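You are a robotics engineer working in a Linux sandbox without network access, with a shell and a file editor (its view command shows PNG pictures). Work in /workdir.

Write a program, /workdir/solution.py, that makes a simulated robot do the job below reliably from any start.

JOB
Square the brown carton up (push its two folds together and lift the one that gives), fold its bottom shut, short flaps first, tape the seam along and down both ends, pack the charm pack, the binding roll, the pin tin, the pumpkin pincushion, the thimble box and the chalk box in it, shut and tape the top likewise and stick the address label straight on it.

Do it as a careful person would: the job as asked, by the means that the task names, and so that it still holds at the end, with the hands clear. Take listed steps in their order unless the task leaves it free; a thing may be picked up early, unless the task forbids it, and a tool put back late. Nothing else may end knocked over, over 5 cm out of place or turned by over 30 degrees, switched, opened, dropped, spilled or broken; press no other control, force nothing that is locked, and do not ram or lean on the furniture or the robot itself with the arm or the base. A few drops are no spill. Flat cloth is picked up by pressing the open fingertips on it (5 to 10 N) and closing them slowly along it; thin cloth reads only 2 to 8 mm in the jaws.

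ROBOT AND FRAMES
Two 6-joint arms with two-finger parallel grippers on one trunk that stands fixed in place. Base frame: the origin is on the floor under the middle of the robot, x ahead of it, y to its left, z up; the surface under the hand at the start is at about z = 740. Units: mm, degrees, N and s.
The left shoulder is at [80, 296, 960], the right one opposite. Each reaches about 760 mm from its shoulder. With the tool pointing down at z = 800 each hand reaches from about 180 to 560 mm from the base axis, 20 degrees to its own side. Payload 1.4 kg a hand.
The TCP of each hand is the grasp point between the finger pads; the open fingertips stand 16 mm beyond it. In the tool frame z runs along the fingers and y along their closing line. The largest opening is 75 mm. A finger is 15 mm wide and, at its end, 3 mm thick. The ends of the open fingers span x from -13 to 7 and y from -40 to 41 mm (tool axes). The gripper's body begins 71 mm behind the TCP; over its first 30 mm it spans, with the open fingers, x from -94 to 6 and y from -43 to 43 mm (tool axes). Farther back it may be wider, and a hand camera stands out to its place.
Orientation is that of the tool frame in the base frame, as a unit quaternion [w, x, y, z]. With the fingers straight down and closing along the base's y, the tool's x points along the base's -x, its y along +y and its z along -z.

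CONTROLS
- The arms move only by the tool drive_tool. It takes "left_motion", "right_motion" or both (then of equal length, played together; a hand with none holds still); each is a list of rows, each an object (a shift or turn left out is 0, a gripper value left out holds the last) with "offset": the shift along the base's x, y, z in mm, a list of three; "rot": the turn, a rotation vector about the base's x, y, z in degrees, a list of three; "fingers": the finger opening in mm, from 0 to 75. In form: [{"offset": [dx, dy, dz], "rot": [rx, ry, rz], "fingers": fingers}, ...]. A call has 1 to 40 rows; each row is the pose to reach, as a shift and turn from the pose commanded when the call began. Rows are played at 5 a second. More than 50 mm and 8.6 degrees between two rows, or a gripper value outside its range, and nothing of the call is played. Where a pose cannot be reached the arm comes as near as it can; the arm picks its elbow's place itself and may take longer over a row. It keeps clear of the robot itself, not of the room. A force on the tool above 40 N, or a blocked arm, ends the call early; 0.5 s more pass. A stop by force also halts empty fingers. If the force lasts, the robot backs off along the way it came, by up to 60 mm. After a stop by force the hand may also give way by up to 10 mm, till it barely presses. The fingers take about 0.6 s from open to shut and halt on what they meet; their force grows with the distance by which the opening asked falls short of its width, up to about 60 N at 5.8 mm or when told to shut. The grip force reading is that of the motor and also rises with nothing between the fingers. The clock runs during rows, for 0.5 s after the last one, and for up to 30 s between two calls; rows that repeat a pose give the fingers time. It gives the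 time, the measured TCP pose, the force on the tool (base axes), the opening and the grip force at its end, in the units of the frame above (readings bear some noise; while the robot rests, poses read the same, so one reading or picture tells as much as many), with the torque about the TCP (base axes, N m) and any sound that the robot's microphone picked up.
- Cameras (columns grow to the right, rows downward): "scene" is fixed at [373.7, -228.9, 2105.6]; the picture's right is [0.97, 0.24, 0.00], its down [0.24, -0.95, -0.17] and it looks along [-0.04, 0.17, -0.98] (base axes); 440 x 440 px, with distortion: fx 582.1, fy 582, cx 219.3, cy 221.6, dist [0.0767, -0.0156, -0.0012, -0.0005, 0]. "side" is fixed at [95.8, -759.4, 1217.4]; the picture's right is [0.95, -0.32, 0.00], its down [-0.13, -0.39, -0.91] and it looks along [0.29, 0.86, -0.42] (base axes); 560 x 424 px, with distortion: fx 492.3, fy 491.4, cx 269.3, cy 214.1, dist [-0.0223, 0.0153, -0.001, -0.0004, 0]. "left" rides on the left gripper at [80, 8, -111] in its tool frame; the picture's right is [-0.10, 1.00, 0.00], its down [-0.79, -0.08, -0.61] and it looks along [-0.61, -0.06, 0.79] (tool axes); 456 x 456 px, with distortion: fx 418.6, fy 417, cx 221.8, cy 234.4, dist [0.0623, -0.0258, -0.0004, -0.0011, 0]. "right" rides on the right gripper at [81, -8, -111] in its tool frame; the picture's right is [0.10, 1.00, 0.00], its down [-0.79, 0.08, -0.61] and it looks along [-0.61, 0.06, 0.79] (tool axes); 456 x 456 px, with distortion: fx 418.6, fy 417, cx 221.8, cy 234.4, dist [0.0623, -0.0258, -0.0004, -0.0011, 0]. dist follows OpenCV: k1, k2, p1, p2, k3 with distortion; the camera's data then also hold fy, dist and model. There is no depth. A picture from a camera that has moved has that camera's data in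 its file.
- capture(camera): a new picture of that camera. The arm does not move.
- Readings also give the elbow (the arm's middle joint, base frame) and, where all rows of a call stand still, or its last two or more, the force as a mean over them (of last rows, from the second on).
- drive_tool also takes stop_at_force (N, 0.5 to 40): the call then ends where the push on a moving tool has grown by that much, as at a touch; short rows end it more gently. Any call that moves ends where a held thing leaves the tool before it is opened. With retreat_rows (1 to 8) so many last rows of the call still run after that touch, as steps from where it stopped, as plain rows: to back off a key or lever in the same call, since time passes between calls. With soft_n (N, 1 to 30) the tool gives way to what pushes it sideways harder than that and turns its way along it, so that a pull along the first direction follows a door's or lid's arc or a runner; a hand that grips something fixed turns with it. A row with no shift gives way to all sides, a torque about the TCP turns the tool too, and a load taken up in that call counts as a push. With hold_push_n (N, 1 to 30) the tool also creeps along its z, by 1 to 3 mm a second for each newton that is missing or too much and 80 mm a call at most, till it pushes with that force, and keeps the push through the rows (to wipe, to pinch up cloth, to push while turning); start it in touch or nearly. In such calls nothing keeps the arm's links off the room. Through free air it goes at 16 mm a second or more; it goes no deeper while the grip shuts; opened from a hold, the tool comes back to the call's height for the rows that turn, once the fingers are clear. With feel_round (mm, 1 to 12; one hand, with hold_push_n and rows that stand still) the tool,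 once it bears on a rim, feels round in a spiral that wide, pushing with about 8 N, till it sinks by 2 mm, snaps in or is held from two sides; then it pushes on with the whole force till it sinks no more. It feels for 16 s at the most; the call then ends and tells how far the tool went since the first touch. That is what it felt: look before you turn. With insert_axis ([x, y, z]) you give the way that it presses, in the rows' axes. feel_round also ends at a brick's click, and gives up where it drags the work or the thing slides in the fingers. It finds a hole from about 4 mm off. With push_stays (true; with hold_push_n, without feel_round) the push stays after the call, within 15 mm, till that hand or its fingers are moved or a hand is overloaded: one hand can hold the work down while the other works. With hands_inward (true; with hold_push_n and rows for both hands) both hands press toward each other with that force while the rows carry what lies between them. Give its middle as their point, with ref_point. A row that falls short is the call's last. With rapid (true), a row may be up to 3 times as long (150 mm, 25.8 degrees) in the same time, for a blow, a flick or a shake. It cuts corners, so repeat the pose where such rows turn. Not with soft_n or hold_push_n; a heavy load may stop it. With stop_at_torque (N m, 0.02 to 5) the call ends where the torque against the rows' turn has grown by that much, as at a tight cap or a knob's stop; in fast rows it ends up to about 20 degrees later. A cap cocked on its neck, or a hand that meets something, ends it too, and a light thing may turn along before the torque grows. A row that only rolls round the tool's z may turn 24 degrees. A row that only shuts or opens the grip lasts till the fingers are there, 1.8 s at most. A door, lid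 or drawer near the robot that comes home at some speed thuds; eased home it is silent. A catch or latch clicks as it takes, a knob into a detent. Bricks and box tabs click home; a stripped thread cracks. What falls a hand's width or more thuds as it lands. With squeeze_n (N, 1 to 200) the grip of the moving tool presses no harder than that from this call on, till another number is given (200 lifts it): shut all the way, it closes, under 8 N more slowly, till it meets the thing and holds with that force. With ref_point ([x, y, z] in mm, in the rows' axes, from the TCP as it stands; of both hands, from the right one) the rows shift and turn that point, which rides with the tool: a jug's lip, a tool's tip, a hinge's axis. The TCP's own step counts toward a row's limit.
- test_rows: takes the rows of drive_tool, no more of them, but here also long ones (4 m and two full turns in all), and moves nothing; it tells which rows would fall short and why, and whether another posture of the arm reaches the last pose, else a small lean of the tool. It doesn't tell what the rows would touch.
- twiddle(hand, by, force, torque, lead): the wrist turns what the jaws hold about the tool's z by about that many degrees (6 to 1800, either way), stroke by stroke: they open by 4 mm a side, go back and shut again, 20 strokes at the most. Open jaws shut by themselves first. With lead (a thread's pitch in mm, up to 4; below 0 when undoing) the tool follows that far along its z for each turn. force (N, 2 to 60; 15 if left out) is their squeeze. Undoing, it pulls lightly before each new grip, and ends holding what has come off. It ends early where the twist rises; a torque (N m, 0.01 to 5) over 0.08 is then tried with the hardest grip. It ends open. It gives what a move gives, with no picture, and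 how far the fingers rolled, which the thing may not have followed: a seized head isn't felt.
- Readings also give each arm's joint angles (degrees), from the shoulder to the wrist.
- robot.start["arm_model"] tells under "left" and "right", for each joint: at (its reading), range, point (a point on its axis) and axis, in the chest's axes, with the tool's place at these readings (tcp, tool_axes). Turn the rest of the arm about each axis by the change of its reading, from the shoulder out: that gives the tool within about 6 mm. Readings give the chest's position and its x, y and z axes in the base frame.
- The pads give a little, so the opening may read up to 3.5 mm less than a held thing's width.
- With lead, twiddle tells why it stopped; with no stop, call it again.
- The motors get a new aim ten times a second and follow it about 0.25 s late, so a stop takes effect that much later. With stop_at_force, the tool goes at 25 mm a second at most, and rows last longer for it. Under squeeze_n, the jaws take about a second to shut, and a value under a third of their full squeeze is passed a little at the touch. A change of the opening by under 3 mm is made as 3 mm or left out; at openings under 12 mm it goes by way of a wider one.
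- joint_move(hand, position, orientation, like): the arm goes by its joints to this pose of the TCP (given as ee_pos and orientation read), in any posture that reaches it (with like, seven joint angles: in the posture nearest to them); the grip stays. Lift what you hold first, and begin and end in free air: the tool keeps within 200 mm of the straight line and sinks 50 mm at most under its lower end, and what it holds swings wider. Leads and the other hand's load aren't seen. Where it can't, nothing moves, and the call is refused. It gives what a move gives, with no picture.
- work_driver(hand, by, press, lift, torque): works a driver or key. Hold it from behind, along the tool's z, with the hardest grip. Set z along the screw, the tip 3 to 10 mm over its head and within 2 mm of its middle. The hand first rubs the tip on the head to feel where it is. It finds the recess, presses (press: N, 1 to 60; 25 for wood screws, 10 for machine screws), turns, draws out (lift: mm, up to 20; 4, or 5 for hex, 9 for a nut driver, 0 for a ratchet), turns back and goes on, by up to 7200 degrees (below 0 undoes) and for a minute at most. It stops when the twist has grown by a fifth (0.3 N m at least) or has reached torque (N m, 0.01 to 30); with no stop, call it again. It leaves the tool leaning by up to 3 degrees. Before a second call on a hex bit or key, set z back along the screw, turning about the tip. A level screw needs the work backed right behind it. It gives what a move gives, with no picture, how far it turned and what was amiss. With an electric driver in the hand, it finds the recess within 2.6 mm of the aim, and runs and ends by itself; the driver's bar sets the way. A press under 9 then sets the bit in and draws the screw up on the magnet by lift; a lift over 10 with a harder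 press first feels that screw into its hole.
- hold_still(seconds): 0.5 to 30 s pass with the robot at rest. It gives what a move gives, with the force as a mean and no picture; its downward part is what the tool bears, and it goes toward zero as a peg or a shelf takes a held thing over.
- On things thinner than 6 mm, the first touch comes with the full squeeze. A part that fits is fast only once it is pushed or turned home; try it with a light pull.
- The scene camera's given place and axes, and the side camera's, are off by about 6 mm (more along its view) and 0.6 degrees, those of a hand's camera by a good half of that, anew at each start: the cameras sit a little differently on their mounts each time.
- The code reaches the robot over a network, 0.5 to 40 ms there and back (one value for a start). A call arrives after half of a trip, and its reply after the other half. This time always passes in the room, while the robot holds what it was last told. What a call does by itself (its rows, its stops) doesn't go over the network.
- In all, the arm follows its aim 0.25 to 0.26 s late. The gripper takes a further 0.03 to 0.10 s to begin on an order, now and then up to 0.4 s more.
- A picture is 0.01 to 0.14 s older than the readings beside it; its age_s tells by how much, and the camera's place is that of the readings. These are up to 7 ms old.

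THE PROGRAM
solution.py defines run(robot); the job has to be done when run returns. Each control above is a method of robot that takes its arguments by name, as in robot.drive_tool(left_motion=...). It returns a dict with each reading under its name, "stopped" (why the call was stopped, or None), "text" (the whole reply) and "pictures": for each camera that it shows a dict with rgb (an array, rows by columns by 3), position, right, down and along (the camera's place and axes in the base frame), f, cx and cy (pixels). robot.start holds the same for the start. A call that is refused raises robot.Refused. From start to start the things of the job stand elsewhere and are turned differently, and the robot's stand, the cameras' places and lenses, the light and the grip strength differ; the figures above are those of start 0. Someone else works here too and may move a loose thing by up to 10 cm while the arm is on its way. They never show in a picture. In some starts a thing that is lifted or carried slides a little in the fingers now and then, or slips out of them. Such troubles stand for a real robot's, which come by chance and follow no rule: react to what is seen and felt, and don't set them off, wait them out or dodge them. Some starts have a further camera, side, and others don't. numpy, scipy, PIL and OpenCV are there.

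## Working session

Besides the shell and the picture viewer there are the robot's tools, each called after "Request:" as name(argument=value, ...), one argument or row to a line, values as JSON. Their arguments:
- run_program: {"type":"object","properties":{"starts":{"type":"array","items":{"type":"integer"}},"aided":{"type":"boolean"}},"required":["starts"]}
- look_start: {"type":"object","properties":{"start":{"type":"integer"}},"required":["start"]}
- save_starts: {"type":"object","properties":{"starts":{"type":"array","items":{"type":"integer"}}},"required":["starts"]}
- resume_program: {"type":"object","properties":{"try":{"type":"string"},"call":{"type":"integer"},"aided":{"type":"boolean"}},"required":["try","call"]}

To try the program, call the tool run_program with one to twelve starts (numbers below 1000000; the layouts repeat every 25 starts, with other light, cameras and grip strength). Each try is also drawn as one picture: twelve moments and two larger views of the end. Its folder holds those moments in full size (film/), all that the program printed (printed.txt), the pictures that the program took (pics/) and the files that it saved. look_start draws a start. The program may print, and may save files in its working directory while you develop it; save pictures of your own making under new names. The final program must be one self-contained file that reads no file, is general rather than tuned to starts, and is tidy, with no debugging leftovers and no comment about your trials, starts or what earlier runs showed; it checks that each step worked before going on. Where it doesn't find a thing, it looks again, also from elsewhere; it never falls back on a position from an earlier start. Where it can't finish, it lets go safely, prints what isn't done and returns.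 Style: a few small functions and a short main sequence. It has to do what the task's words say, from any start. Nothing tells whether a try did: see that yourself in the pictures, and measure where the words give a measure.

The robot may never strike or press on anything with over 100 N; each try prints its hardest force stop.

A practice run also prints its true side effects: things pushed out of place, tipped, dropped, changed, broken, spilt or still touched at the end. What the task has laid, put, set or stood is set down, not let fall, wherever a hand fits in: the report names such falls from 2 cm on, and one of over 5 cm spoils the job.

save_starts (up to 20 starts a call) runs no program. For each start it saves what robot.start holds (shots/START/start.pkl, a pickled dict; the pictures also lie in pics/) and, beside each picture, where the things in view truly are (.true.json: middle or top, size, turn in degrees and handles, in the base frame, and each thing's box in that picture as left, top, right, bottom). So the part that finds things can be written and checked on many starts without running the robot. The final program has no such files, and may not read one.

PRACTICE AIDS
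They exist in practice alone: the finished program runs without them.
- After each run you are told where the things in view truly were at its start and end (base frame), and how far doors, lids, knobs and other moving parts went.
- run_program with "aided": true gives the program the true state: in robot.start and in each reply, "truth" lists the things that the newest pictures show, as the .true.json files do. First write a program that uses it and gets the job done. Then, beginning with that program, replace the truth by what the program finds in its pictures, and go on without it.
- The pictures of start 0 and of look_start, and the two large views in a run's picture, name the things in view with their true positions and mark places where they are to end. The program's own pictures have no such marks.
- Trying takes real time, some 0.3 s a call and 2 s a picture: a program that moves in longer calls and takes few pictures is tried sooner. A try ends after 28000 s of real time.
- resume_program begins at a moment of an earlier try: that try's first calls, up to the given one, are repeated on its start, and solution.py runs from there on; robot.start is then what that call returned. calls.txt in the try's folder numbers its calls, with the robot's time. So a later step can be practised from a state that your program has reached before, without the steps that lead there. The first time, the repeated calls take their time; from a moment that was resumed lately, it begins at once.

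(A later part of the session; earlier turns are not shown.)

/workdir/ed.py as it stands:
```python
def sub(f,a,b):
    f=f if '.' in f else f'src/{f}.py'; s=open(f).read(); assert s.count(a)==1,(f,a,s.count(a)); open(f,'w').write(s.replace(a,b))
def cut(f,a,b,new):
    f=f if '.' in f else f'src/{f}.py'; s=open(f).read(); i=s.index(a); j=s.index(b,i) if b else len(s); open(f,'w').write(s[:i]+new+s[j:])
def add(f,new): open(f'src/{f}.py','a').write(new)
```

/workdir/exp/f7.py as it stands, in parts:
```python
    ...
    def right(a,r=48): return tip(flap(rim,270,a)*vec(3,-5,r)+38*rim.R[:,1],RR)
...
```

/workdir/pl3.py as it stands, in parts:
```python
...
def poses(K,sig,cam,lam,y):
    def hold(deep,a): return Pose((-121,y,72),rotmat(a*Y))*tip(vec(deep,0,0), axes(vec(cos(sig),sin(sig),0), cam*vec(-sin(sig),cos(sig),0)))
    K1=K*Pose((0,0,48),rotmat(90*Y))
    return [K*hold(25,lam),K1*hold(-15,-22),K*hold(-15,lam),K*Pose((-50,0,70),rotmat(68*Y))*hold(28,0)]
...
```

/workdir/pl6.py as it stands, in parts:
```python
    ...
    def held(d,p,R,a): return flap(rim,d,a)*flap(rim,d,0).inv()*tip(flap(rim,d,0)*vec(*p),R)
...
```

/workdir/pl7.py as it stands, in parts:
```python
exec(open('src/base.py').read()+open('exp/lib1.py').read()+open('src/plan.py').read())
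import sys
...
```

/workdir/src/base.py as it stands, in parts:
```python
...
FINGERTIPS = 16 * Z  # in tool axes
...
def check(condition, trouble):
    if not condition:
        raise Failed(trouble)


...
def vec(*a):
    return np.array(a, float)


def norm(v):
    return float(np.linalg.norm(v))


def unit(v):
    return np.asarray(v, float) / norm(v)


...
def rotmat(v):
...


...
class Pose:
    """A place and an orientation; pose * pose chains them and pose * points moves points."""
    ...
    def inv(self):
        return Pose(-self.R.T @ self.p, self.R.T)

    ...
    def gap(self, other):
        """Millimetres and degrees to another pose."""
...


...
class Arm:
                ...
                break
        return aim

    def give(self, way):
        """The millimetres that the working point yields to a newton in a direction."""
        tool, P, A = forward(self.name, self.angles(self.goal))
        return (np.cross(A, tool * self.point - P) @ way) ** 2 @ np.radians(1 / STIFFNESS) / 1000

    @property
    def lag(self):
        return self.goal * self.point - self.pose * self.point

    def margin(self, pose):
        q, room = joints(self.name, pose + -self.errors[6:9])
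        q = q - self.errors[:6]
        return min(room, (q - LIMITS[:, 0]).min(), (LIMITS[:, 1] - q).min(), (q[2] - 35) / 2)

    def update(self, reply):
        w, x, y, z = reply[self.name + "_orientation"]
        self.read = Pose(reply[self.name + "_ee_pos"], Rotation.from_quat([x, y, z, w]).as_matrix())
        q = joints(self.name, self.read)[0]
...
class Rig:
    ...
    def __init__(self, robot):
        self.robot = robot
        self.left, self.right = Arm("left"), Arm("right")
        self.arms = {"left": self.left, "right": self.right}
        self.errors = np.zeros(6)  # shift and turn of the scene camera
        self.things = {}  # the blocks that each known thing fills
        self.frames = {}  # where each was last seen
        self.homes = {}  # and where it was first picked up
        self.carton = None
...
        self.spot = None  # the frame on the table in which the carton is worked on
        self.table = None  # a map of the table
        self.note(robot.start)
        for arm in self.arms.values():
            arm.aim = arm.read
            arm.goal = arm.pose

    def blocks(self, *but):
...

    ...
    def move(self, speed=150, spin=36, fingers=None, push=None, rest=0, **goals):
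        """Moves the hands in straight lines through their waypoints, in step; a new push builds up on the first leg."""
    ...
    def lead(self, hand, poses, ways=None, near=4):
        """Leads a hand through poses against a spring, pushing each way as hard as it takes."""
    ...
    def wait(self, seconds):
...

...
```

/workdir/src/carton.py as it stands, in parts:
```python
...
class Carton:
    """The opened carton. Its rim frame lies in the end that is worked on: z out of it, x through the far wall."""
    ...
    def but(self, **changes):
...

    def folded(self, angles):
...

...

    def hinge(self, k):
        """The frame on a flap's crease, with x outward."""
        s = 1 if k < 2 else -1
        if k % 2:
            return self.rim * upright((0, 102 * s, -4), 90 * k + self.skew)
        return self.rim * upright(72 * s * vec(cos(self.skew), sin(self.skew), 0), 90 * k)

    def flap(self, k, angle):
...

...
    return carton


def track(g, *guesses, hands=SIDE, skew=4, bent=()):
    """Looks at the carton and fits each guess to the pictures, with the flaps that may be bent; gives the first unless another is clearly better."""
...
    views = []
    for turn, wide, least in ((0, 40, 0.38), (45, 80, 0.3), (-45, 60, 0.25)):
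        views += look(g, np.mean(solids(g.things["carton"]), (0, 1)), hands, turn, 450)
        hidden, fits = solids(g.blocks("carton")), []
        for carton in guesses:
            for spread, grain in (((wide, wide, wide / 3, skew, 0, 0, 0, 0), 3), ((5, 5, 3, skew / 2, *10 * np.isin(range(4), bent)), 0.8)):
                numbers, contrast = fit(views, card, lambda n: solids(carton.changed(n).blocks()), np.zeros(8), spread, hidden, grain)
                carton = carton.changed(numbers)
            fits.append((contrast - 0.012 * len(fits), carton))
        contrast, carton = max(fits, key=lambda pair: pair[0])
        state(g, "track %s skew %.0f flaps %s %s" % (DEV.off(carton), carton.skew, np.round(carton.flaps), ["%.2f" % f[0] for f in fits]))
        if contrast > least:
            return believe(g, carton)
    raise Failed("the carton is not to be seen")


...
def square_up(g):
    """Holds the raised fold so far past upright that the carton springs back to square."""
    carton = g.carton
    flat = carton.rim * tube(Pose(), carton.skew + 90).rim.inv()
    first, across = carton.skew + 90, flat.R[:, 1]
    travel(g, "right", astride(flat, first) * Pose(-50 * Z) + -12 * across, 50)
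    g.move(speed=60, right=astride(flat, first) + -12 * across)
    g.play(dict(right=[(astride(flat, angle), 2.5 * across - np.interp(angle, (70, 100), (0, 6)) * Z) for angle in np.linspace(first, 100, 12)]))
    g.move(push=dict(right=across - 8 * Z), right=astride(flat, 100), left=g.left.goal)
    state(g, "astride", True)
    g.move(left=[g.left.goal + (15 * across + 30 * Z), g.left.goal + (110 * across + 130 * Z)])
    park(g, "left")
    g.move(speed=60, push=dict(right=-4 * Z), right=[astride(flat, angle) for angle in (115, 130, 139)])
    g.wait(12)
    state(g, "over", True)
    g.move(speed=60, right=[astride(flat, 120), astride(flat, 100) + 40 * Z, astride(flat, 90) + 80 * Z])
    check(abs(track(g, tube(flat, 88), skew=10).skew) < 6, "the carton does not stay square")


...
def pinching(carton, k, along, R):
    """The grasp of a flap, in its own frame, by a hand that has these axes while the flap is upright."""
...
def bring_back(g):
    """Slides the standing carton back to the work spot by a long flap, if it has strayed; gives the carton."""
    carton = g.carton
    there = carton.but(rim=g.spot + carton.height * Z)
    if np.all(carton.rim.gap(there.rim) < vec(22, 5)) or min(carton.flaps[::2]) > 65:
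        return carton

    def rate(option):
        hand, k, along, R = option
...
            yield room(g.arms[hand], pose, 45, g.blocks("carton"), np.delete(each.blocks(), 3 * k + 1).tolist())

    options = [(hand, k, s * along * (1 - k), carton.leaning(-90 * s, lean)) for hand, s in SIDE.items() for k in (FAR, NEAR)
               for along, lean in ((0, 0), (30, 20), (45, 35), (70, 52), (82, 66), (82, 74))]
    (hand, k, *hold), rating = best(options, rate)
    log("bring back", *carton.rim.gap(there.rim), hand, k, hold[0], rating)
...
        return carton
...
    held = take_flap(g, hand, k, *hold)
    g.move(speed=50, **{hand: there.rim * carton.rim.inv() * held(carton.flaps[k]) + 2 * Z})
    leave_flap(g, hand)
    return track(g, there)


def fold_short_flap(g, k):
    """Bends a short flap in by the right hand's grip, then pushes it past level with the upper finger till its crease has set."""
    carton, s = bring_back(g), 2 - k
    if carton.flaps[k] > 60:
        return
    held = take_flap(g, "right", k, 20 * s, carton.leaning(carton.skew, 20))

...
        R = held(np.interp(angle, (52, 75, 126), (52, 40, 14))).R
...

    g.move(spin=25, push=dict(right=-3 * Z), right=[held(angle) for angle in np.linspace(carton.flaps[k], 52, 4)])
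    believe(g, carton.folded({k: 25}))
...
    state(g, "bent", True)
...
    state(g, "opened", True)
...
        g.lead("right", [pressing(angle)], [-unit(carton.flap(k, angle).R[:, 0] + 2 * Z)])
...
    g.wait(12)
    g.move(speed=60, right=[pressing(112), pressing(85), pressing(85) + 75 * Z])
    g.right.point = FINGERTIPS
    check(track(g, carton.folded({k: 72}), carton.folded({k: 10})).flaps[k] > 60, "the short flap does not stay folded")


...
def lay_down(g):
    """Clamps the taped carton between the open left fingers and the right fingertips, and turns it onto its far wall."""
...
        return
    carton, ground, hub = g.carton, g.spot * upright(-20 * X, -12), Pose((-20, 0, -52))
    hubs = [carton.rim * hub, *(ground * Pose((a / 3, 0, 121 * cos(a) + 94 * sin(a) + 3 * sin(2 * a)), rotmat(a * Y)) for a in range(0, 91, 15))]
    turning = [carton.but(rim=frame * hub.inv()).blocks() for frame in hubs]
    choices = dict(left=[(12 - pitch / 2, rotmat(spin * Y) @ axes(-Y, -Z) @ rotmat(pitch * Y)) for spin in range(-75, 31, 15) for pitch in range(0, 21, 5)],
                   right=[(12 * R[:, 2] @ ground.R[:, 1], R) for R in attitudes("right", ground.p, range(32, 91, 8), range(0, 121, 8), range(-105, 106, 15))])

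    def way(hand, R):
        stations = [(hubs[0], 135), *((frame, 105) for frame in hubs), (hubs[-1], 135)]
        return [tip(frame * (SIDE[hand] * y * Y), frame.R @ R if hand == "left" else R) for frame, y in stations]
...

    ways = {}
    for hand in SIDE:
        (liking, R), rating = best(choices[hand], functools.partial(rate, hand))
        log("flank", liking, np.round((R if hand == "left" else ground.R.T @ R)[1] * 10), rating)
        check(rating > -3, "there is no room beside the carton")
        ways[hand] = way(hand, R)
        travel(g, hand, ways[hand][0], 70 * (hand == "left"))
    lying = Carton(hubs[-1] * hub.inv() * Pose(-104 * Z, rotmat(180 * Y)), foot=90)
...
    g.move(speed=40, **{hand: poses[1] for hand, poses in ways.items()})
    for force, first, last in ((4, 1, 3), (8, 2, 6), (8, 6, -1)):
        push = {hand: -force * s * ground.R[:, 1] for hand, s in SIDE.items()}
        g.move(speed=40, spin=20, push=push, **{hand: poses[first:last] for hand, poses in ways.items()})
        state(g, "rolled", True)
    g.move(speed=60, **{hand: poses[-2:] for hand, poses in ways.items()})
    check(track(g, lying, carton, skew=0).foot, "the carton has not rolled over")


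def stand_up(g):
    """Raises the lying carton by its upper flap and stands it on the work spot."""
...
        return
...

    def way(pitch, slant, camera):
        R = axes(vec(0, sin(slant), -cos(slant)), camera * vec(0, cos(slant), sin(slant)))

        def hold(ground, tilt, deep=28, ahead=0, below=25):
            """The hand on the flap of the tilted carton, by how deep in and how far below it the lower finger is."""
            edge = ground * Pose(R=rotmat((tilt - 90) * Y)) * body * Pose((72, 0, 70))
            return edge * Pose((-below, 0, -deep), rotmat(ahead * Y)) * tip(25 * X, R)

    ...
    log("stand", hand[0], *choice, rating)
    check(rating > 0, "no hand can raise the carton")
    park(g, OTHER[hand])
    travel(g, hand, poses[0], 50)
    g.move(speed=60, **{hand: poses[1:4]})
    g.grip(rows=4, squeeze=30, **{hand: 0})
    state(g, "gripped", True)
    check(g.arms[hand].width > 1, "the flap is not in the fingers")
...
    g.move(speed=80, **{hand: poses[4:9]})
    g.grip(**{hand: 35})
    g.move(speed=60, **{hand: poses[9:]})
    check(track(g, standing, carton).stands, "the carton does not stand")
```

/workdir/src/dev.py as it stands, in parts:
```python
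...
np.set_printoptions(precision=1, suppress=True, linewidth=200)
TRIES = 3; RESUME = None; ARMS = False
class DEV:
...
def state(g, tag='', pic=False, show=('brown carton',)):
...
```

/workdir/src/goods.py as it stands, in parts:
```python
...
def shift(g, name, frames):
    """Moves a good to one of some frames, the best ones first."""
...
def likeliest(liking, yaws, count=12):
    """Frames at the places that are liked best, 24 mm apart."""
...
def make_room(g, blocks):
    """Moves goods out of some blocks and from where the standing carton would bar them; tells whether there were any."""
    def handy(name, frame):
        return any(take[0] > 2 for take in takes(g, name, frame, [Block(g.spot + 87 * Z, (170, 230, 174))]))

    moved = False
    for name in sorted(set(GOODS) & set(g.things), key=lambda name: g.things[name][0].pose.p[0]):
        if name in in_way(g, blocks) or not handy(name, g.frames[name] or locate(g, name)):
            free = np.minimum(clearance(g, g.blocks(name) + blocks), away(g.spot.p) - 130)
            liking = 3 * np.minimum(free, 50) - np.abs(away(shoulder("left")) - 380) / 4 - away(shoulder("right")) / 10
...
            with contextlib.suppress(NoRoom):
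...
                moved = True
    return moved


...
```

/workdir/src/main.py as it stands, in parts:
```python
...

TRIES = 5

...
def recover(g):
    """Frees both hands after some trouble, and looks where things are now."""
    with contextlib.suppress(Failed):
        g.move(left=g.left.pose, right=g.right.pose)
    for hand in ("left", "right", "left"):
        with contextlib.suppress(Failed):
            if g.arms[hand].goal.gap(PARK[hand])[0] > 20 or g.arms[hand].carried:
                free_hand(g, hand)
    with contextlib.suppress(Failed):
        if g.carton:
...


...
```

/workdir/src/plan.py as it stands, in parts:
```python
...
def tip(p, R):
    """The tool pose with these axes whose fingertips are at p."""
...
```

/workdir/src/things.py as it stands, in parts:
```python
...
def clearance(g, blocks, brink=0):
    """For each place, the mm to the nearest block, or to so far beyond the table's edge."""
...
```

View /workdir/v/a.png

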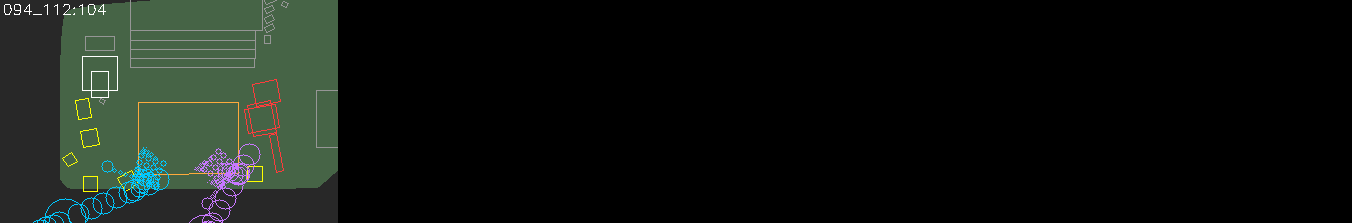

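```bash
cd /workdir && python3 - <<'E'
from ed import *
C='src/carton.py'
sub(C,'''def believe(g, carton):
    g.carton, g.things["carton"] = carton, carton.blocks()
''','''def believe(g, carton, *doubts):
    g.carton, g.doubts, g.things["carton"] = carton, doubts, carton.blocks()
''')
sub(C,'believe(g, guesses[0])','believe(g, *guesses)')
sub('src/base.py','''        self.carton = None
''','''        self.carton = None
        self.doubts = ()  # how else the carton may be
''')
sub('src/main.py','track(g, g.carton)','track(g, g.carton, *g.doubts)')
sub('src/main.py','TRIES = 4','TRIES = 5')
sub('src/dev.py','TRIES = 2','TRIES = 3')
# bring_back
sub(C,'''        for each in (carton, there):
            pose = each.flap(k, each.flaps[k]) * pinching(carton, k, along, R)
''','''        for each, out in itertools.product((carton, there), (0, 42)):
            pose = each.flap(k, each.flaps[k]) * Pose(out * Z) * pinching(carton, k, along, R)
''')
sub(C,'''    check(rating > -3, "no hand can fetch the carton back")
''','''    if rating < 2 and np.all(carton.rim.gap(there.rim) < vec(32, 8)):
        return carton
    check(rating > -4, "no hand can fetch the carton back")
''')
sub(C,'((0, 0), (30, 20), (45, 35), (82, 66))','((0, 0), (30, 20), (45, 35), (70, 52), (82, 66), (82, 74))')
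# short flap
sub(C,'''    def pressing(angle):
        R = held(np.interp(angle, (52, 75, 126), (52, 40, 14))).R
        return tip(carton.flap(k, angle) * vec(2, 20 * s, 47), R) * Pose(-16 * s * Y)
''','''    def pressing(angle, width=48):
        R = held(np.interp(angle, (52, 75, 126), (52, 40, 14))).R
        return tip(carton.flap(k, angle) * vec(2, 20 * s, 47), R) * Pose(-width / 2 * s * Y)
''')
cut(C,'''    believe(g, carton.folded({k: 25}))
''','''    g.wait(12)
    state(g, "set"''','''    believe(g, carton.folded({k: 25}))
    g.right.point = FINGERTIPS + 24 * s * Y
    g.move(push=dict(right=-6 * Z), right=held(52))
    state(g, "bent", True)
    for angle, width, force in ((55, 32, 6), (70, 48, 4)):
        g.move(push=dict(right=-force * Z), fingers=dict(right=width), right=pressing(angle, width))
    state(g, "opened", True)
    for angle in (85, 100, 112, 125):
        g.lead("right", [pressing(angle)], [-unit(carton.flap(k, angle).R[:, 0] + 2 * Z)])
        believe(g, carton.folded({k: 50}))
        state(g, "crease %d %.0f" % (angle, norm(g.right.push)), angle > 120)
''')
sub(C,'''    state(g, "set", True)
''','')
# lay_down / stand_up
sub(C,'''    carton, ground, hub = g.carton,''','''    if g.carton.foot:
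        return
    carton, ground, hub = g.carton,''')
sub(C,'''    lying = Carton(hubs[-1] * hub.inv() * Pose(-104 * Z, rotmat(180 * Y)), foot=90)
''','')
sub(C,'''    g.move(speed=40, **{hand: poses[1] for hand, poses in ways.items()})
    for force''','''    lying = Carton(hubs[-1] * hub.inv() * Pose(-104 * Z, rotmat(180 * Y)), foot=90)
    believe(g, carton, lying)
    g.move(speed=40, **{hand: poses[1] for hand, poses in ways.items()})
    for force''')
sub(C,'''    carton, spot = g.carton, g.spot
    body = Pose((74, 0, carton.height))
    start, end = carton.rim * (Pose(R=rotmat(-90 * Y)) * body).inv(), spot * Pose(-74 * X)
''','''    if g.carton.stands:
        return
    carton, body = g.carton, Pose((74, 0, g.carton.height))
    standing = carton.but(rim=g.spot + carton.height * Z)
    start, end = carton.rim * (Pose(R=rotmat(-90 * Y)) * body).inv(), g.spot * Pose(-74 * X)
''')
sub(C,'''    g.move(speed=80, **{hand: poses[4:9]})
''','''    believe(g, standing, carton)
    g.move(speed=80, **{hand: poses[4:9]})
''')
sub(C,'check(track(g, carton.but(rim=spot + carton.height * Z), carton).rim.R[2, 2] > 0.9,','check(track(g, standing, carton).stands,')
sub(C,'''    def hinge(self, k):''','''    @property
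    def stands(self):
        return self.rim.R[2, 2] > 0.9

    def hinge(self, k):''')
G='src/goods.py'
sub(G,'''            with contextlib.suppress(NoRoom):
                shift(g, name, sorted(likeliest(liking, range(0, 360, 30), 20), key=lambda frame: not handy(name, frame)))
''','''            frames = likeliest(liking - 500 * (clearance(g, blocks, brink=40) < 48), range(0, 360, 30), 20)
            with contextlib.suppress(NoRoom):
                shift(g, name, sorted(frames, key=lambda frame: not handy(name, frame)))
''')
E
./mk; python3 tryat.py 'open_flat(g)' 094_112:63 | cut -c1-400; python3 tryat.py 'tape(g)' 094_121:315 | cut -c1-300; python3 tryat.py 'fold_short_flap(g,1); fold_short_flap(g,3)' 094_113:246 | cut -c1-300
```

```text
094_112:63 squaring [0 0] 0 -30 10; shift bindi l [388 156] 12; shift pumpk r [268 -468] 10; squaring [0 0] 0 -30 11; still [0 0 0] 100  (36s)
094_121:315 bring back 10 5 left 2 -82 10; aside [-54 -63 -56] 10  (2s)
094_113:246   (1s)
```

Request:
run_program(
  starts=[125,126,127,128,129,130,131,132,133,134,135,136],
  aided=true,
)

```text
start 125: the program ran to its end; ended at 1928 s after 907 calls; force stops 0; side effects: none; picture: runs/095_start125/film.png
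truly, at the start (base frame, mm): brown carton middle [348.0, -25.0, 742.0], turned -90.0 degrees; charm pack middle [253.0, 155.0, 752.0], turned -90.0 degrees; brown carton inside top [303.0, -25.0, 813.0], turned -90.0 degrees; binding roll middle [266.0, 282.0, 759.0], turned 173.0 degrees; pin tin middle [343.0, 155.0, 750.0], turned -90.0 degrees; pumpkin pincushion middle [458.0, 222.0, 756.0], turned -61.0 degrees; thimble box middle [541.0, 300.0, 756.0], turned -100.0 degrees; chalk box middle [433.0, 312.0, 750.0], turned -172.0 degrees; address label middle [531.0, 205.0, 815.0], turned -90.0 degrees; brown carton left bottom flap middle [266.0, 5.0, 748.0], turned to 0.0 degrees (shut 90.0, open 0.0); brown carton front bottom flap middle [262.0, -25.0, 742.0], turned to 0.0 degrees (shut 90.0, open 0.0); brown carton left wall middle [348.0, 5.0, 748.0], turned to 2.0 degrees (shut 90.0, open 0.0); brown carton back bottom flap middle [262.0, -165.0, 751.0], turned to 0.0 degrees (shut 90.0, open 0.0); brown carton left top flap middle [430.0, 5.0, 748.0], turned to 0.0 degrees (shut 90.0, open 0.0); brown carton back wall middle [348.0, -165.0, 751.0], turned to 178.0 degrees (shut 90.0, open 0.0); brown carton front top flap middle [434.0, -25.0, 742.0], turned to 0.0 degrees (shut 90.0, open 0.0)
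truly, at the end (base frame, mm): brown carton middle [497.0, -102.0, 792.0], turned -50.0 degrees; address label middle [388.0, -142.0, 845.0], turned -142.0 degrees; swift arm middle [368.0, -543.0, 748.0], turned 0.0 degrees; swift arm middle [368.0, -605.0, 748.0], turned 0.0 degrees; red tape gun middle [380.0, -364.0, 769.0], turned 10.0 degrees; upper swift foot middle [368.0, -670.0, 750.0], turned 0.0 degrees; brown carton back wall middle [388.0, -196.0, 792.0], turned to 90.3 degrees (shut 90.0, open 0.0); brown carton back top flap middle [415.0, -172.0, 843.0], turned to 90.2 degrees (shut 90.0, open 0.0); brown carton right top flap middle [486.0, -199.0, 839.0], turned to 89.9 degrees (shut 90.0, open 0.0); brown carton right wall middle [509.0, -227.0, 792.0], turned to 89.7 degrees (shut 90.0, open 0.0); brown carton back bottom flap middle [415.0, -172.0, 742.0], turned to 90.0 degrees (shut 90.0, open 0.0); brown carton left top flap middle [400.0, -98.0, 839.0], turned to 89.9 degrees (shut 90.0, open 0.0)
truly, parts that move: brown carton left bottom flap turns from 90 (shut) to 0 (open) degrees: 0 at the start, -0.4 to 123 on the way, 89.8 at the end; brown carton front bottom flap turns from 90 (shut) to 0 (open) degrees: 0 at the start, -1.4 to 90.4 on the way, 90 at the end; brown carton left wall turns from 90 (shut) to 0 (open) degrees: 2 at the start, 2 to 103.3 on the way, 89.7 at the end; brown carton back bottom flap turns from 90 (shut) to 0 (open) degrees: 0 at the start, -6.9 to 90.3 on the way, 90 at the end; brown carton left top flap turns from 90 (shut) to 0 (open) degrees: 0 at the start, -0.5 to 126.9 on the way, 89.9 at the end; brown carton back wall turns from 90 (shut) to 0 (open) degrees: 178 at the start, 45 to 178 on the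 way, 90.3 at the end; brown carton front top flap turns from 90 (shut) to 0 (open) degrees: 0 at the start, 0 to 90.3 on the way, 90.1 at the end; brown carton right bottom flap turns from 90 (shut) to 0 (open) degrees: -0 at the start, -0 to 135.5 on the way, 89.7 at the end
The job is done.

start 126: the program ran to its end; ended at 1981 s after 939 calls; force stops 0; side effects: none; picture: runs/095_start126/film.png
truly, at the start (base frame, mm): brown carton middle [464.0, -27.0, 742.0], turned -22.0 degrees; charm pack middle [396.0, 222.0, 752.0], turned -69.0 degrees; brown carton inside top [447.0, -69.0, 813.0], turned -22.0 degrees; binding roll middle [434.0, 320.0, 759.0], turned -98.0 degrees; pin tin middle [542.0, 158.0, 750.0], turned 95.0 degrees; pumpkin pincushion middle [478.0, 228.0, 756.0], turned -90.0 degrees; thimble box middle [369.0, 325.0, 756.0], turned -84.0 degrees; chalk box middle [578.0, 315.0, 750.0], turned -157.0 degrees; address label middle [625.0, 196.0, 815.0], turned -98.0 degrees; brown carton left bottom flap middle [405.0, -93.0, 748.0], turned to 0.0 degrees (shut 90.0, open 0.0); brown carton left wall middle [436.0, -16.0, 748.0], turned to 2.0 degrees (shut 90.0, open 0.0); brown carton front bottom flap middle [431.0, -108.0, 742.0], turned to 0.0 degrees (shut 90.0, open 0.0); brown carton left top flap middle [466.0, 60.0, 748.0], turned to 0.0 degrees (shut 90.0, open 0.0); brown carton front top flap middle [496.0, 53.0, 742.0], turned to 0.0 degrees (shut 90.0, open 0.0); brown carton back bottom flap middle [561.0, -160.0, 751.0], turned to 0.0 degrees (shut 90.0, open 0.0); brown carton back wall middle [593.0, -80.0, 751.0], turned to 178.0 degrees (shut 90.0, open 0.0)
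truly, at the end (base frame, mm): brown carton middle [475.0, -127.0, 792.0], turned -57.0 degrees; address label middle [360.0, -153.0, 845.0], turned -149.0 degrees; brown carton back wall middle [354.0, -206.0, 792.0], turned to 90.3 degrees (shut 90.0, open 0.0); brown carton back top flap middle [384.0, -186.0, 843.0], turned to 90.3 degrees (shut 90.0, open 0.0); brown carton right top flap middle [451.0, -222.0, 839.0], turned to 89.9 degrees (shut 90.0, open 0.0); swift arm middle [518.0, -543.0, 748.0], turned 0.0 degrees; swift arm middle [518.0, -605.0, 748.0], turned 0.0 degrees; red tape gun middle [521.0, -356.0, 769.0], turned -3.0 degrees; upper swift foot middle [518.0, -670.0, 750.0], turned 0.0 degrees; brown carton front top flap middle [445.0, -146.0, 843.0], turned to 90.2 degrees (shut 90.0, open 0.0); brown carton left top flap middle [379.0, -111.0, 839.0], turned to 89.9 degrees (shut 90.0, open 0.0)
truly, parts that move: brown carton left bottom flap turns from 90 (shut) to 0 (open) degrees: 0 at the start, -0.8 to 138.3 on the way, 89.9 at the end; brown carton left wall turns from 90 (shut) to 0 (open) degrees: 2 at the start, 2 to 104.4 on the way, 89.7 at the end; brown carton front bottom flap turns from 90 (shut) to 0 (open) degrees: 0 at the start, -1.1 to 90.4 on the way, 90 at the end; brown carton left top flap turns from 90 (shut) to 0 (open) degrees: 0 at the start, -0.8 to 127.6 on the way, 89.9 at the end; brown carton front top flap turns from 90 (shut) to 0 (open) degrees: 0 at the start, -0.8 to 90.3 on the way, 90.2 at the end; brown carton back bottom flap turns from 90 (shut) to 0 (open) degrees: 0 at the start, -0.5 to 90.3 on the way, 90 at the end; brown carton back wall turns from 90 (shut) to 0 (open) degrees: 178 at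 the start, 45 to 178 on the way, 90.3 at the end; brown carton back top flap turns from 90 (shut) to 0 (open) degrees: 0 at the start, -1.3 to 90.4 on the way, 90.3 at the end
Trouble: an arm was stopped
The job is done.

start 127: the program ran to its end; ended at 2011 s after 947 calls; force stops 0; side effects: none; picture: runs/095_start127/film.png
truly, at the start (base frame, mm): brown carton middle [498.0, -199.0, 742.0], turned -112.0 degrees; charm pack middle [481.0, -40.0, 752.0], turned -3.0 degrees; brown carton inside top [457.0, -182.0, 813.0], turned -112.0 degrees; binding roll middle [403.0, 49.0, 759.0], turned 14.0 degrees; pin tin middle [510.0, 64.0, 750.0], turned 35.0 degrees; pumpkin pincushion middle [529.0, 160.0, 756.0], turned -86.0 degrees; thimble box middle [636.0, -56.0, 756.0], turned -116.0 degrees; chalk box middle [632.0, 58.0, 750.0], turned -110.0 degrees; address label middle [722.0, 67.0, 815.0], turned -95.0 degrees; brown carton front bottom flap middle [418.0, -166.0, 742.0], turned to 0.0 degrees (shut 90.0, open 0.0); brown carton left bottom flap middle [433.0, -140.0, 748.0], turned to 0.0 degrees (shut 90.0, open 0.0); brown carton back bottom flap middle [366.0, -296.0, 751.0], turned to 0.0 degrees (shut 90.0, open 0.0); brown carton right bottom flap middle [358.0, -326.0, 744.0], turned to -0.0 degrees (shut 90.0, open 0.0); brown carton left wall middle [510.0, -171.0, 748.0], turned to 2.0 degrees (shut 90.0, open 0.0); brown carton back wall middle [446.0, -328.0, 751.0], turned to 178.0 degrees (shut 90.0, open 0.0); brown carton right wall middle [435.0, -357.0, 744.0], turned to 2.0 degrees (shut 90.0, open 0.0)
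truly, at the end (base frame, mm): brown carton middle [503.0, -164.0, 792.0], turned -58.0 degrees; address label middle [392.0, -187.0, 845.0], turned -149.0 degrees; brown carton back wall middle [381.0, -241.0, 792.0], turned to 90.2 degrees (shut 90.0, open 0.0); brown carton back top flap middle [411.0, -222.0, 843.0], turned to 90.3 degrees (shut 90.0, open 0.0); brown carton right top flap middle [477.0, -259.0, 839.0], turned to 89.9 degrees (shut 90.0, open 0.0); red tape gun middle [518.0, -539.0, 769.0], turned 5.0 degrees; brown carton right wall middle [495.0, -289.0, 792.0], turned to 89.8 degrees (shut 90.0, open 0.0); brown carton back bottom flap middle [411.0, -222.0, 742.0], turned to 90.0 degrees (shut 90.0, open 0.0); brown carton left top flap middle [407.0, -146.0, 839.0], turned to 89.9 degrees (shut 90.0, open 0.0); brown carton front top flap middle [472.0, -183.0, 843.0], turned to 90.2 degrees (shut 90.0, open 0.0); swift arm middle [518.0, -693.0, 748.0], turned 0.0 degrees; brown carton left wall middle [388.0, -116.0, 792.0], turned to 89.8 degrees (shut 90.0, open 0.0)
truly, parts that move: brown carton front bottom flap turns from 90 (shut) to 0 (open) degrees: 0 at the start, -1.4 to 90.4 on the way, 90 at the end; brown carton left bottom flap turns from 90 (shut) to 0 (open) degrees: 0 at the start, 0 to 132.4 on the way, 89.7 at the end; brown carton back bottom flap turns from 90 (shut) to 0 (open) degrees: 0 at the start, -1.6 to 90.3 on the way, 90 at the end; brown carton right bottom flap turns from 90 (shut) to 0 (open) degrees: -0 at the start, -0.1 to 134.7 on the way, 89.7 at the end; brown carton left wall turns from 90 (shut) to 0 (open) degrees: 2 at the start, 2 to 104.8 on the way, 89.8 at the end; brown carton back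 wall turns from 90 (shut) to 0 (open) degrees: 178 at the start, 45 to 178 on the way, 90.2 at the end; brown carton right wall turns from 90 (shut) to 0 (open) degrees: 2 at the start, 2 to 135 on the way, 89.8 at the end; brown carton right top flap turns from 90 (shut) to 0 (open) degrees: -0 at the start, -0 to 124.4 on the way, 89.9 at the end
Trouble: an arm was stopped
Trouble: an arm was stopped
The job is done.

start 128: the program ran to its end; ended at 2090 s after 1004 calls; force stops 0; side effects: none; picture: runs/095_start128/film.png
truly, at the start (base frame, mm): brown carton middle [498.0, -175.0, 742.0], turned -90.0 degrees; charm pack middle [384.0, 23.0, 752.0], turned -13.0 degrees; brown carton inside top [453.0, -175.0, 813.0], turned -90.0 degrees; binding roll middle [478.0, 148.0, 759.0], turned -145.0 degrees; pin tin middle [574.0, -16.0, 750.0], turned -160.0 degrees; pumpkin pincushion middle [458.0, -25.0, 756.0], turned -83.0 degrees; thimble box middle [363.0, 166.0, 756.0], turned 77.0 degrees; chalk box middle [592.0, 70.0, 750.0], turned 57.0 degrees; address label middle [681.0, 55.0, 815.0], turned -90.0 degrees; brown carton left bottom flap middle [416.0, -145.0, 748.0], turned to 0.0 degrees (shut 90.0, open 0.0); brown carton front bottom flap middle [412.0, -175.0, 742.0], turned to 0.0 degrees (shut 90.0, open 0.0); brown carton left wall middle [498.0, -145.0, 748.0], turned to 2.0 degrees (shut 90.0, open 0.0); brown carton back bottom flap middle [412.0, -315.0, 751.0], turned to 0.0 degrees (shut 90.0, open 0.0); brown carton right bottom flap middle [415.0, -345.0, 744.0], turned to -0.0 degrees (shut 90.0, open 0.0); brown carton back wall middle [498.0, -315.0, 751.0], turned to 178.0 degrees (shut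 90.0, open 0.0); brown carton left top flap middle [580.0, -145.0, 748.0], turned to 0.0 degrees (shut 90.0, open 0.0)
truly, at the end (base frame, mm): brown carton middle [495.0, -142.0, 792.0], turned -52.0 degrees; address label middle [387.0, -179.0, 845.0], turned -142.0 degrees; brown carton back wall middle [382.0, -231.0, 792.0], turned to 90.2 degrees (shut 90.0, open 0.0); brown carton back top flap middle [410.0, -209.0, 843.0], turned to 90.3 degrees (shut 90.0, open 0.0); brown carton right top flap middle [479.0, -239.0, 839.0], turned to 89.9 degrees (shut 90.0, open 0.0); red tape gun middle [532.0, -517.0, 769.0], turned 10.0 degrees; brown carton right wall middle [501.0, -267.0, 792.0], turned to 89.8 degrees (shut 90.0, open 0.0); brown carton back bottom flap middle [410.0, -209.0, 742.0], turned to 90.0 degrees (shut 90.0, open 0.0); brown carton left top flap middle [398.0, -134.0, 839.0], turned to 89.9 degrees (shut 90.0, open 0.0); brown carton front top flap middle [467.0, -164.0, 843.0], turned to 90.2 degrees (shut 90.0, open 0.0); swift arm middle [518.0, -693.0, 748.0], turned 0.0 degrees; brown carton left wall middle [376.0, -106.0, 792.0], turned to 89.8 degrees (shut 90.0, open 0.0)
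truly, parts that move: brown carton left bottom flap turns from 90 (shut) to 0 (open) degrees: 0 at the start, -0.3 to 121.9 on the way, 89.7 at the end; brown carton front bottom flap turns from 90 (shut) to 0 (open) degrees: 0 at the start, -2.6 to 90.4 on the way, 90 at the end; brown carton left wall turns from 90 (shut) to 0 (open) degrees: 2 at the start, 2 to 104.7 on the way, 89.8 at the end; brown carton back bottom flap turns from 90 (shut) to 0 (open) degrees: 0 at the start, -0.6 to 90.3 on the way, 90 at the end; brown carton right bottom flap turns from 90 (shut) to 0 (open) degrees: -0 at the start, -0 to 129.3 on the way, 89.7 at the end; brown carton back wall turns from 90 (shut) to 0 (open) degrees: 178 at the start, 45 to 178 on the way, 90.2 at the end; brown carton left top flap turns from 90 (shut) to 0 (open) degrees: 0 at the start, -0.6 to 125.6 on the way, 89.9 at the end; brown carton right wall turns from 90 (shut) to 0 (open) degrees: 2 at the start, 2 to 135 on the way, 89.8 at the end
Trouble: an arm was stopped
The job is done.

start 129: the program ran to its end; ended at 2067 s after 994 calls; force stops 0; side effects: none; picture: runs/095_start129/film.png
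truly, at the start (base frame, mm): brown carton middle [398.0, -125.0, 742.0], turned -90.0 degrees; charm pack middle [352.0, 219.0, 752.0], turned -179.0 degrees; brown carton inside top [353.0, -125.0, 813.0], turned -90.0 degrees; binding roll middle [249.0, 203.0, 759.0], turned 144.0 degrees; pin tin middle [254.0, 98.0, 750.0], turned 20.0 degrees; pumpkin pincushion middle [513.0, 156.0, 756.0], turned -88.0 degrees; thimble box middle [449.0, 29.0, 756.0], turned -137.0 degrees; chalk box middle [591.0, -58.0, 750.0], turned 12.0 degrees; address label middle [581.0, 105.0, 815.0], turned -90.0 degrees; brown carton left bottom flap middle [316.0, -95.0, 748.0], turned to 0.0 degrees (shut 90.0, open 0.0); brown carton front bottom flap middle [312.0, -125.0, 742.0], turned to 0.0 degrees (shut 90.0, open 0.0); brown carton left wall middle [398.0, -95.0, 748.0], turned to 2.0 degrees (shut 90.0, open 0.0); brown carton back bottom flap middle [312.0, -265.0, 751.0], turned to 0.0 degrees (shut 90.0, open 0.0); brown carton back wall middle [398.0, -265.0, 751.0], turned to 178.0 degrees (shut 90.0, open 0.0); brown carton left top flap middle [480.0, -95.0, 748.0], turned to 0.0 degrees (shut 90.0, open 0.0); brown carton front top flap middle [484.0, -125.0, 742.0], turned to 0.0 degrees (shut 90.0, open 0.0)
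truly, at the end (base frame, mm): brown carton middle [502.0, -161.0, 792.0], turned -55.0 degrees; address label middle [392.0, -192.0, 845.0], turned -145.0 degrees; red tape gun middle [435.0, -470.0, 769.0], turned 10.0 degrees; swift arm middle [418.0, -643.0, 748.0], turned 0.0 degrees; brown carton back wall middle [384.0, -244.0, 792.0], turned to 90.1 degrees (shut 90.0, open 0.0); brown carton back top flap middle [413.0, -223.0, 843.0], turned to 90.2 degrees (shut 90.0, open 0.0); brown carton right top flap middle [481.0, -257.0, 839.0], turned to 89.9 degrees (shut 90.0, open 0.0); swift arm middle [418.0, -705.0, 748.0], turned 0.0 degrees; brown carton right wall middle [501.0, -286.0, 792.0], turned to 89.9 degrees (shut 90.0, open 0.0); brown carton left top flap middle [405.0, -148.0, 839.0], turned to 89.9 degrees (shut 90.0, open 0.0); brown carton front top flap middle [472.0, -182.0, 843.0], turned to 90.2 degrees (shut 90.0, open 0.0); upper swift foot middle [418.0, -770.0, 750.0], turned 0.0 degrees; brown carton left wall middle [384.0, -119.0, 792.0], turned to 89.9 degrees (shut 90.0, open 0.0)
truly, parts that move: brown carton left bottom flap turns from 90 (shut) to 0 (open) degrees: 0 at the start, -0.5 to 134.6 on the way, 89.7 at the end; brown carton front bottom flap turns from 90 (shut) to 0 (open) degrees: 0 at the start, -1.5 to 90.4 on the way, 90 at the end; brown carton left wall turns from 90 (shut) to 0 (open) degrees: 2 at the start, 2 to 103 on the way, 89.9 at the end; brown carton back bottom flap turns from 90 (shut) to 0 (open) degrees: 0 at the start, -4.7 to 90.3 on the way, 90 at the end; brown carton back wall turns from 90 (shut) to 0 (open) degrees: 178 at the start, 45 to 178 on the way, 90.1 at the end; brown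 carton left top flap turns from 90 (shut) to 0 (open) degrees: 0 at the start, -0.6 to 124.2 on the way, 89.9 at the end; brown carton front top flap turns from 90 (shut) to 0 (open) degrees: 0 at the start, 0 to 90.3 on the way, 90.2 at the end; brown carton back top flap turns from 90 (shut) to 0 (open) degrees: 0 at the start, -0.7 to 90.4 on the way, 90.2 at the end
Trouble: the chalk box does not stay where it is seen
Trouble: there is no room to grasp the charm pack
The job is done.

start 130: the program ran to its end; ended at 1908 s after 926 calls; force stops 0; side effects: none; picture: runs/095_start130/film.png
truly, at the start (base frame, mm): brown carton middle [379.0, -240.0, 742.0], turned -77.0 degrees; charm pack middle [324.0, -37.0, 752.0], turned -86.0 degrees; brown carton inside top [335.0, -250.0, 813.0], turned -77.0 degrees; binding roll middle [285.0, 65.0, 759.0], turned -121.0 degrees; pin tin middle [513.0, 6.0, 750.0], turned -171.0 degrees; pumpkin pincushion middle [375.0, 96.0, 756.0], turned 55.0 degrees; thimble box middle [551.0, -145.0, 756.0], turned 68.0 degrees; chalk box middle [418.0, 3.0, 750.0], turned 126.0 degrees; address label middle [631.0, 7.0, 815.0], turned -78.0 degrees; brown carton back bottom flap middle [326.0, -396.0, 751.0], turned to 0.0 degrees (shut 90.0, open 0.0); brown carton front bottom flap middle [294.0, -259.0, 742.0], turned to 0.0 degrees (shut 90.0, open 0.0); brown carton left bottom flap middle [291.0, -229.0, 748.0], turned to 0.0 degrees (shut 90.0, open 0.0); brown carton back wall middle [410.0, -376.0, 751.0], turned to 178.0 degrees (shut 90.0, open 0.0); brown carton right bottom flap middle [337.0, -424.0, 744.0], turned to -0.0 degrees (shut 90.0, open 0.0); brown carton left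 wall middle [372.0, -210.0, 748.0], turned to 2.0 degrees (shut 90.0, open 0.0); brown carton right wall middle [417.0, -406.0, 744.0], turned to 2.0 degrees (shut 90.0, open 0.0)
truly, at the end (base frame, mm): brown carton middle [504.0, -163.0, 792.0], turned -59.0 degrees; address label middle [395.0, -189.0, 845.0], turned -150.0 degrees; red tape gun middle [413.0, -572.0, 769.0], turned 4.0 degrees; brown carton back wall middle [381.0, -238.0, 792.0], turned to 90.1 degrees (shut 90.0, open 0.0); brown carton back top flap middle [412.0, -219.0, 843.0], turned to 90.3 degrees (shut 90.0, open 0.0); brown carton right top flap middle [477.0, -257.0, 839.0], turned to 89.9 degrees (shut 90.0, open 0.0); brown carton right wall middle [495.0, -288.0, 792.0], turned to 89.9 degrees (shut 90.0, open 0.0); swift arm middle [418.0, -743.0, 748.0], turned 0.0 degrees; brown carton left top flap middle [408.0, -144.0, 839.0], turned to 89.9 degrees (shut 90.0, open 0.0); brown carton front top flap middle [473.0, -182.0, 843.0], turned to 90.2 degrees (shut 90.0, open 0.0); brown carton left wall middle [390.0, -113.0, 792.0], turned to 89.9 degrees (shut 90.0, open 0.0); swift arm middle [418.0, -805.0, 748.0], turned 0.0 degrees
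truly, parts that move: brown carton back bottom flap turns from 90 (shut) to 0 (open) degrees: 0 at the start, -4.9 to 90.3 on the way, 90 at the end; brown carton front bottom flap turns from 90 (shut) to 0 (open) degrees: 0 at the start, -3.9 to 90.4 on the way, 90 at the end; brown carton left bottom flap turns from 90 (shut) to 0 (open) degrees: 0 at the start, -0.1 to 129 on the way, 89.8 at the end; brown carton back wall turns from 90 (shut) to 0 (open) degrees: 178 at the start, 45 to 178 on the way, 90.1 at the end; brown carton right bottom flap turns from 90 (shut) to 0 (open) degrees: -0 at the start, -0 to 140.1 on the way, 89.7 at the end; brown carton left wall turns from 90 (shut) to 0 (open) degrees: 2 at the start, 2 to 103 on the way, 89.9 at the end; brown carton right wall turns from 90 (shut) to 0 (open) degrees: 2 at the start, 2 to 135 on the way, 89.9 at the end; brown carton left top flap turns from 90 (shut) to 0 (open) degrees: 0 at the start, -0.4 to 126 on the way, 89.9 at the end
Trouble: an arm was stopped
The job is done.

start 131: the program ran to its end; ended at 2566 s after 1227 calls; force stops 0; side effects: none; picture: runs/095_start131/film.png
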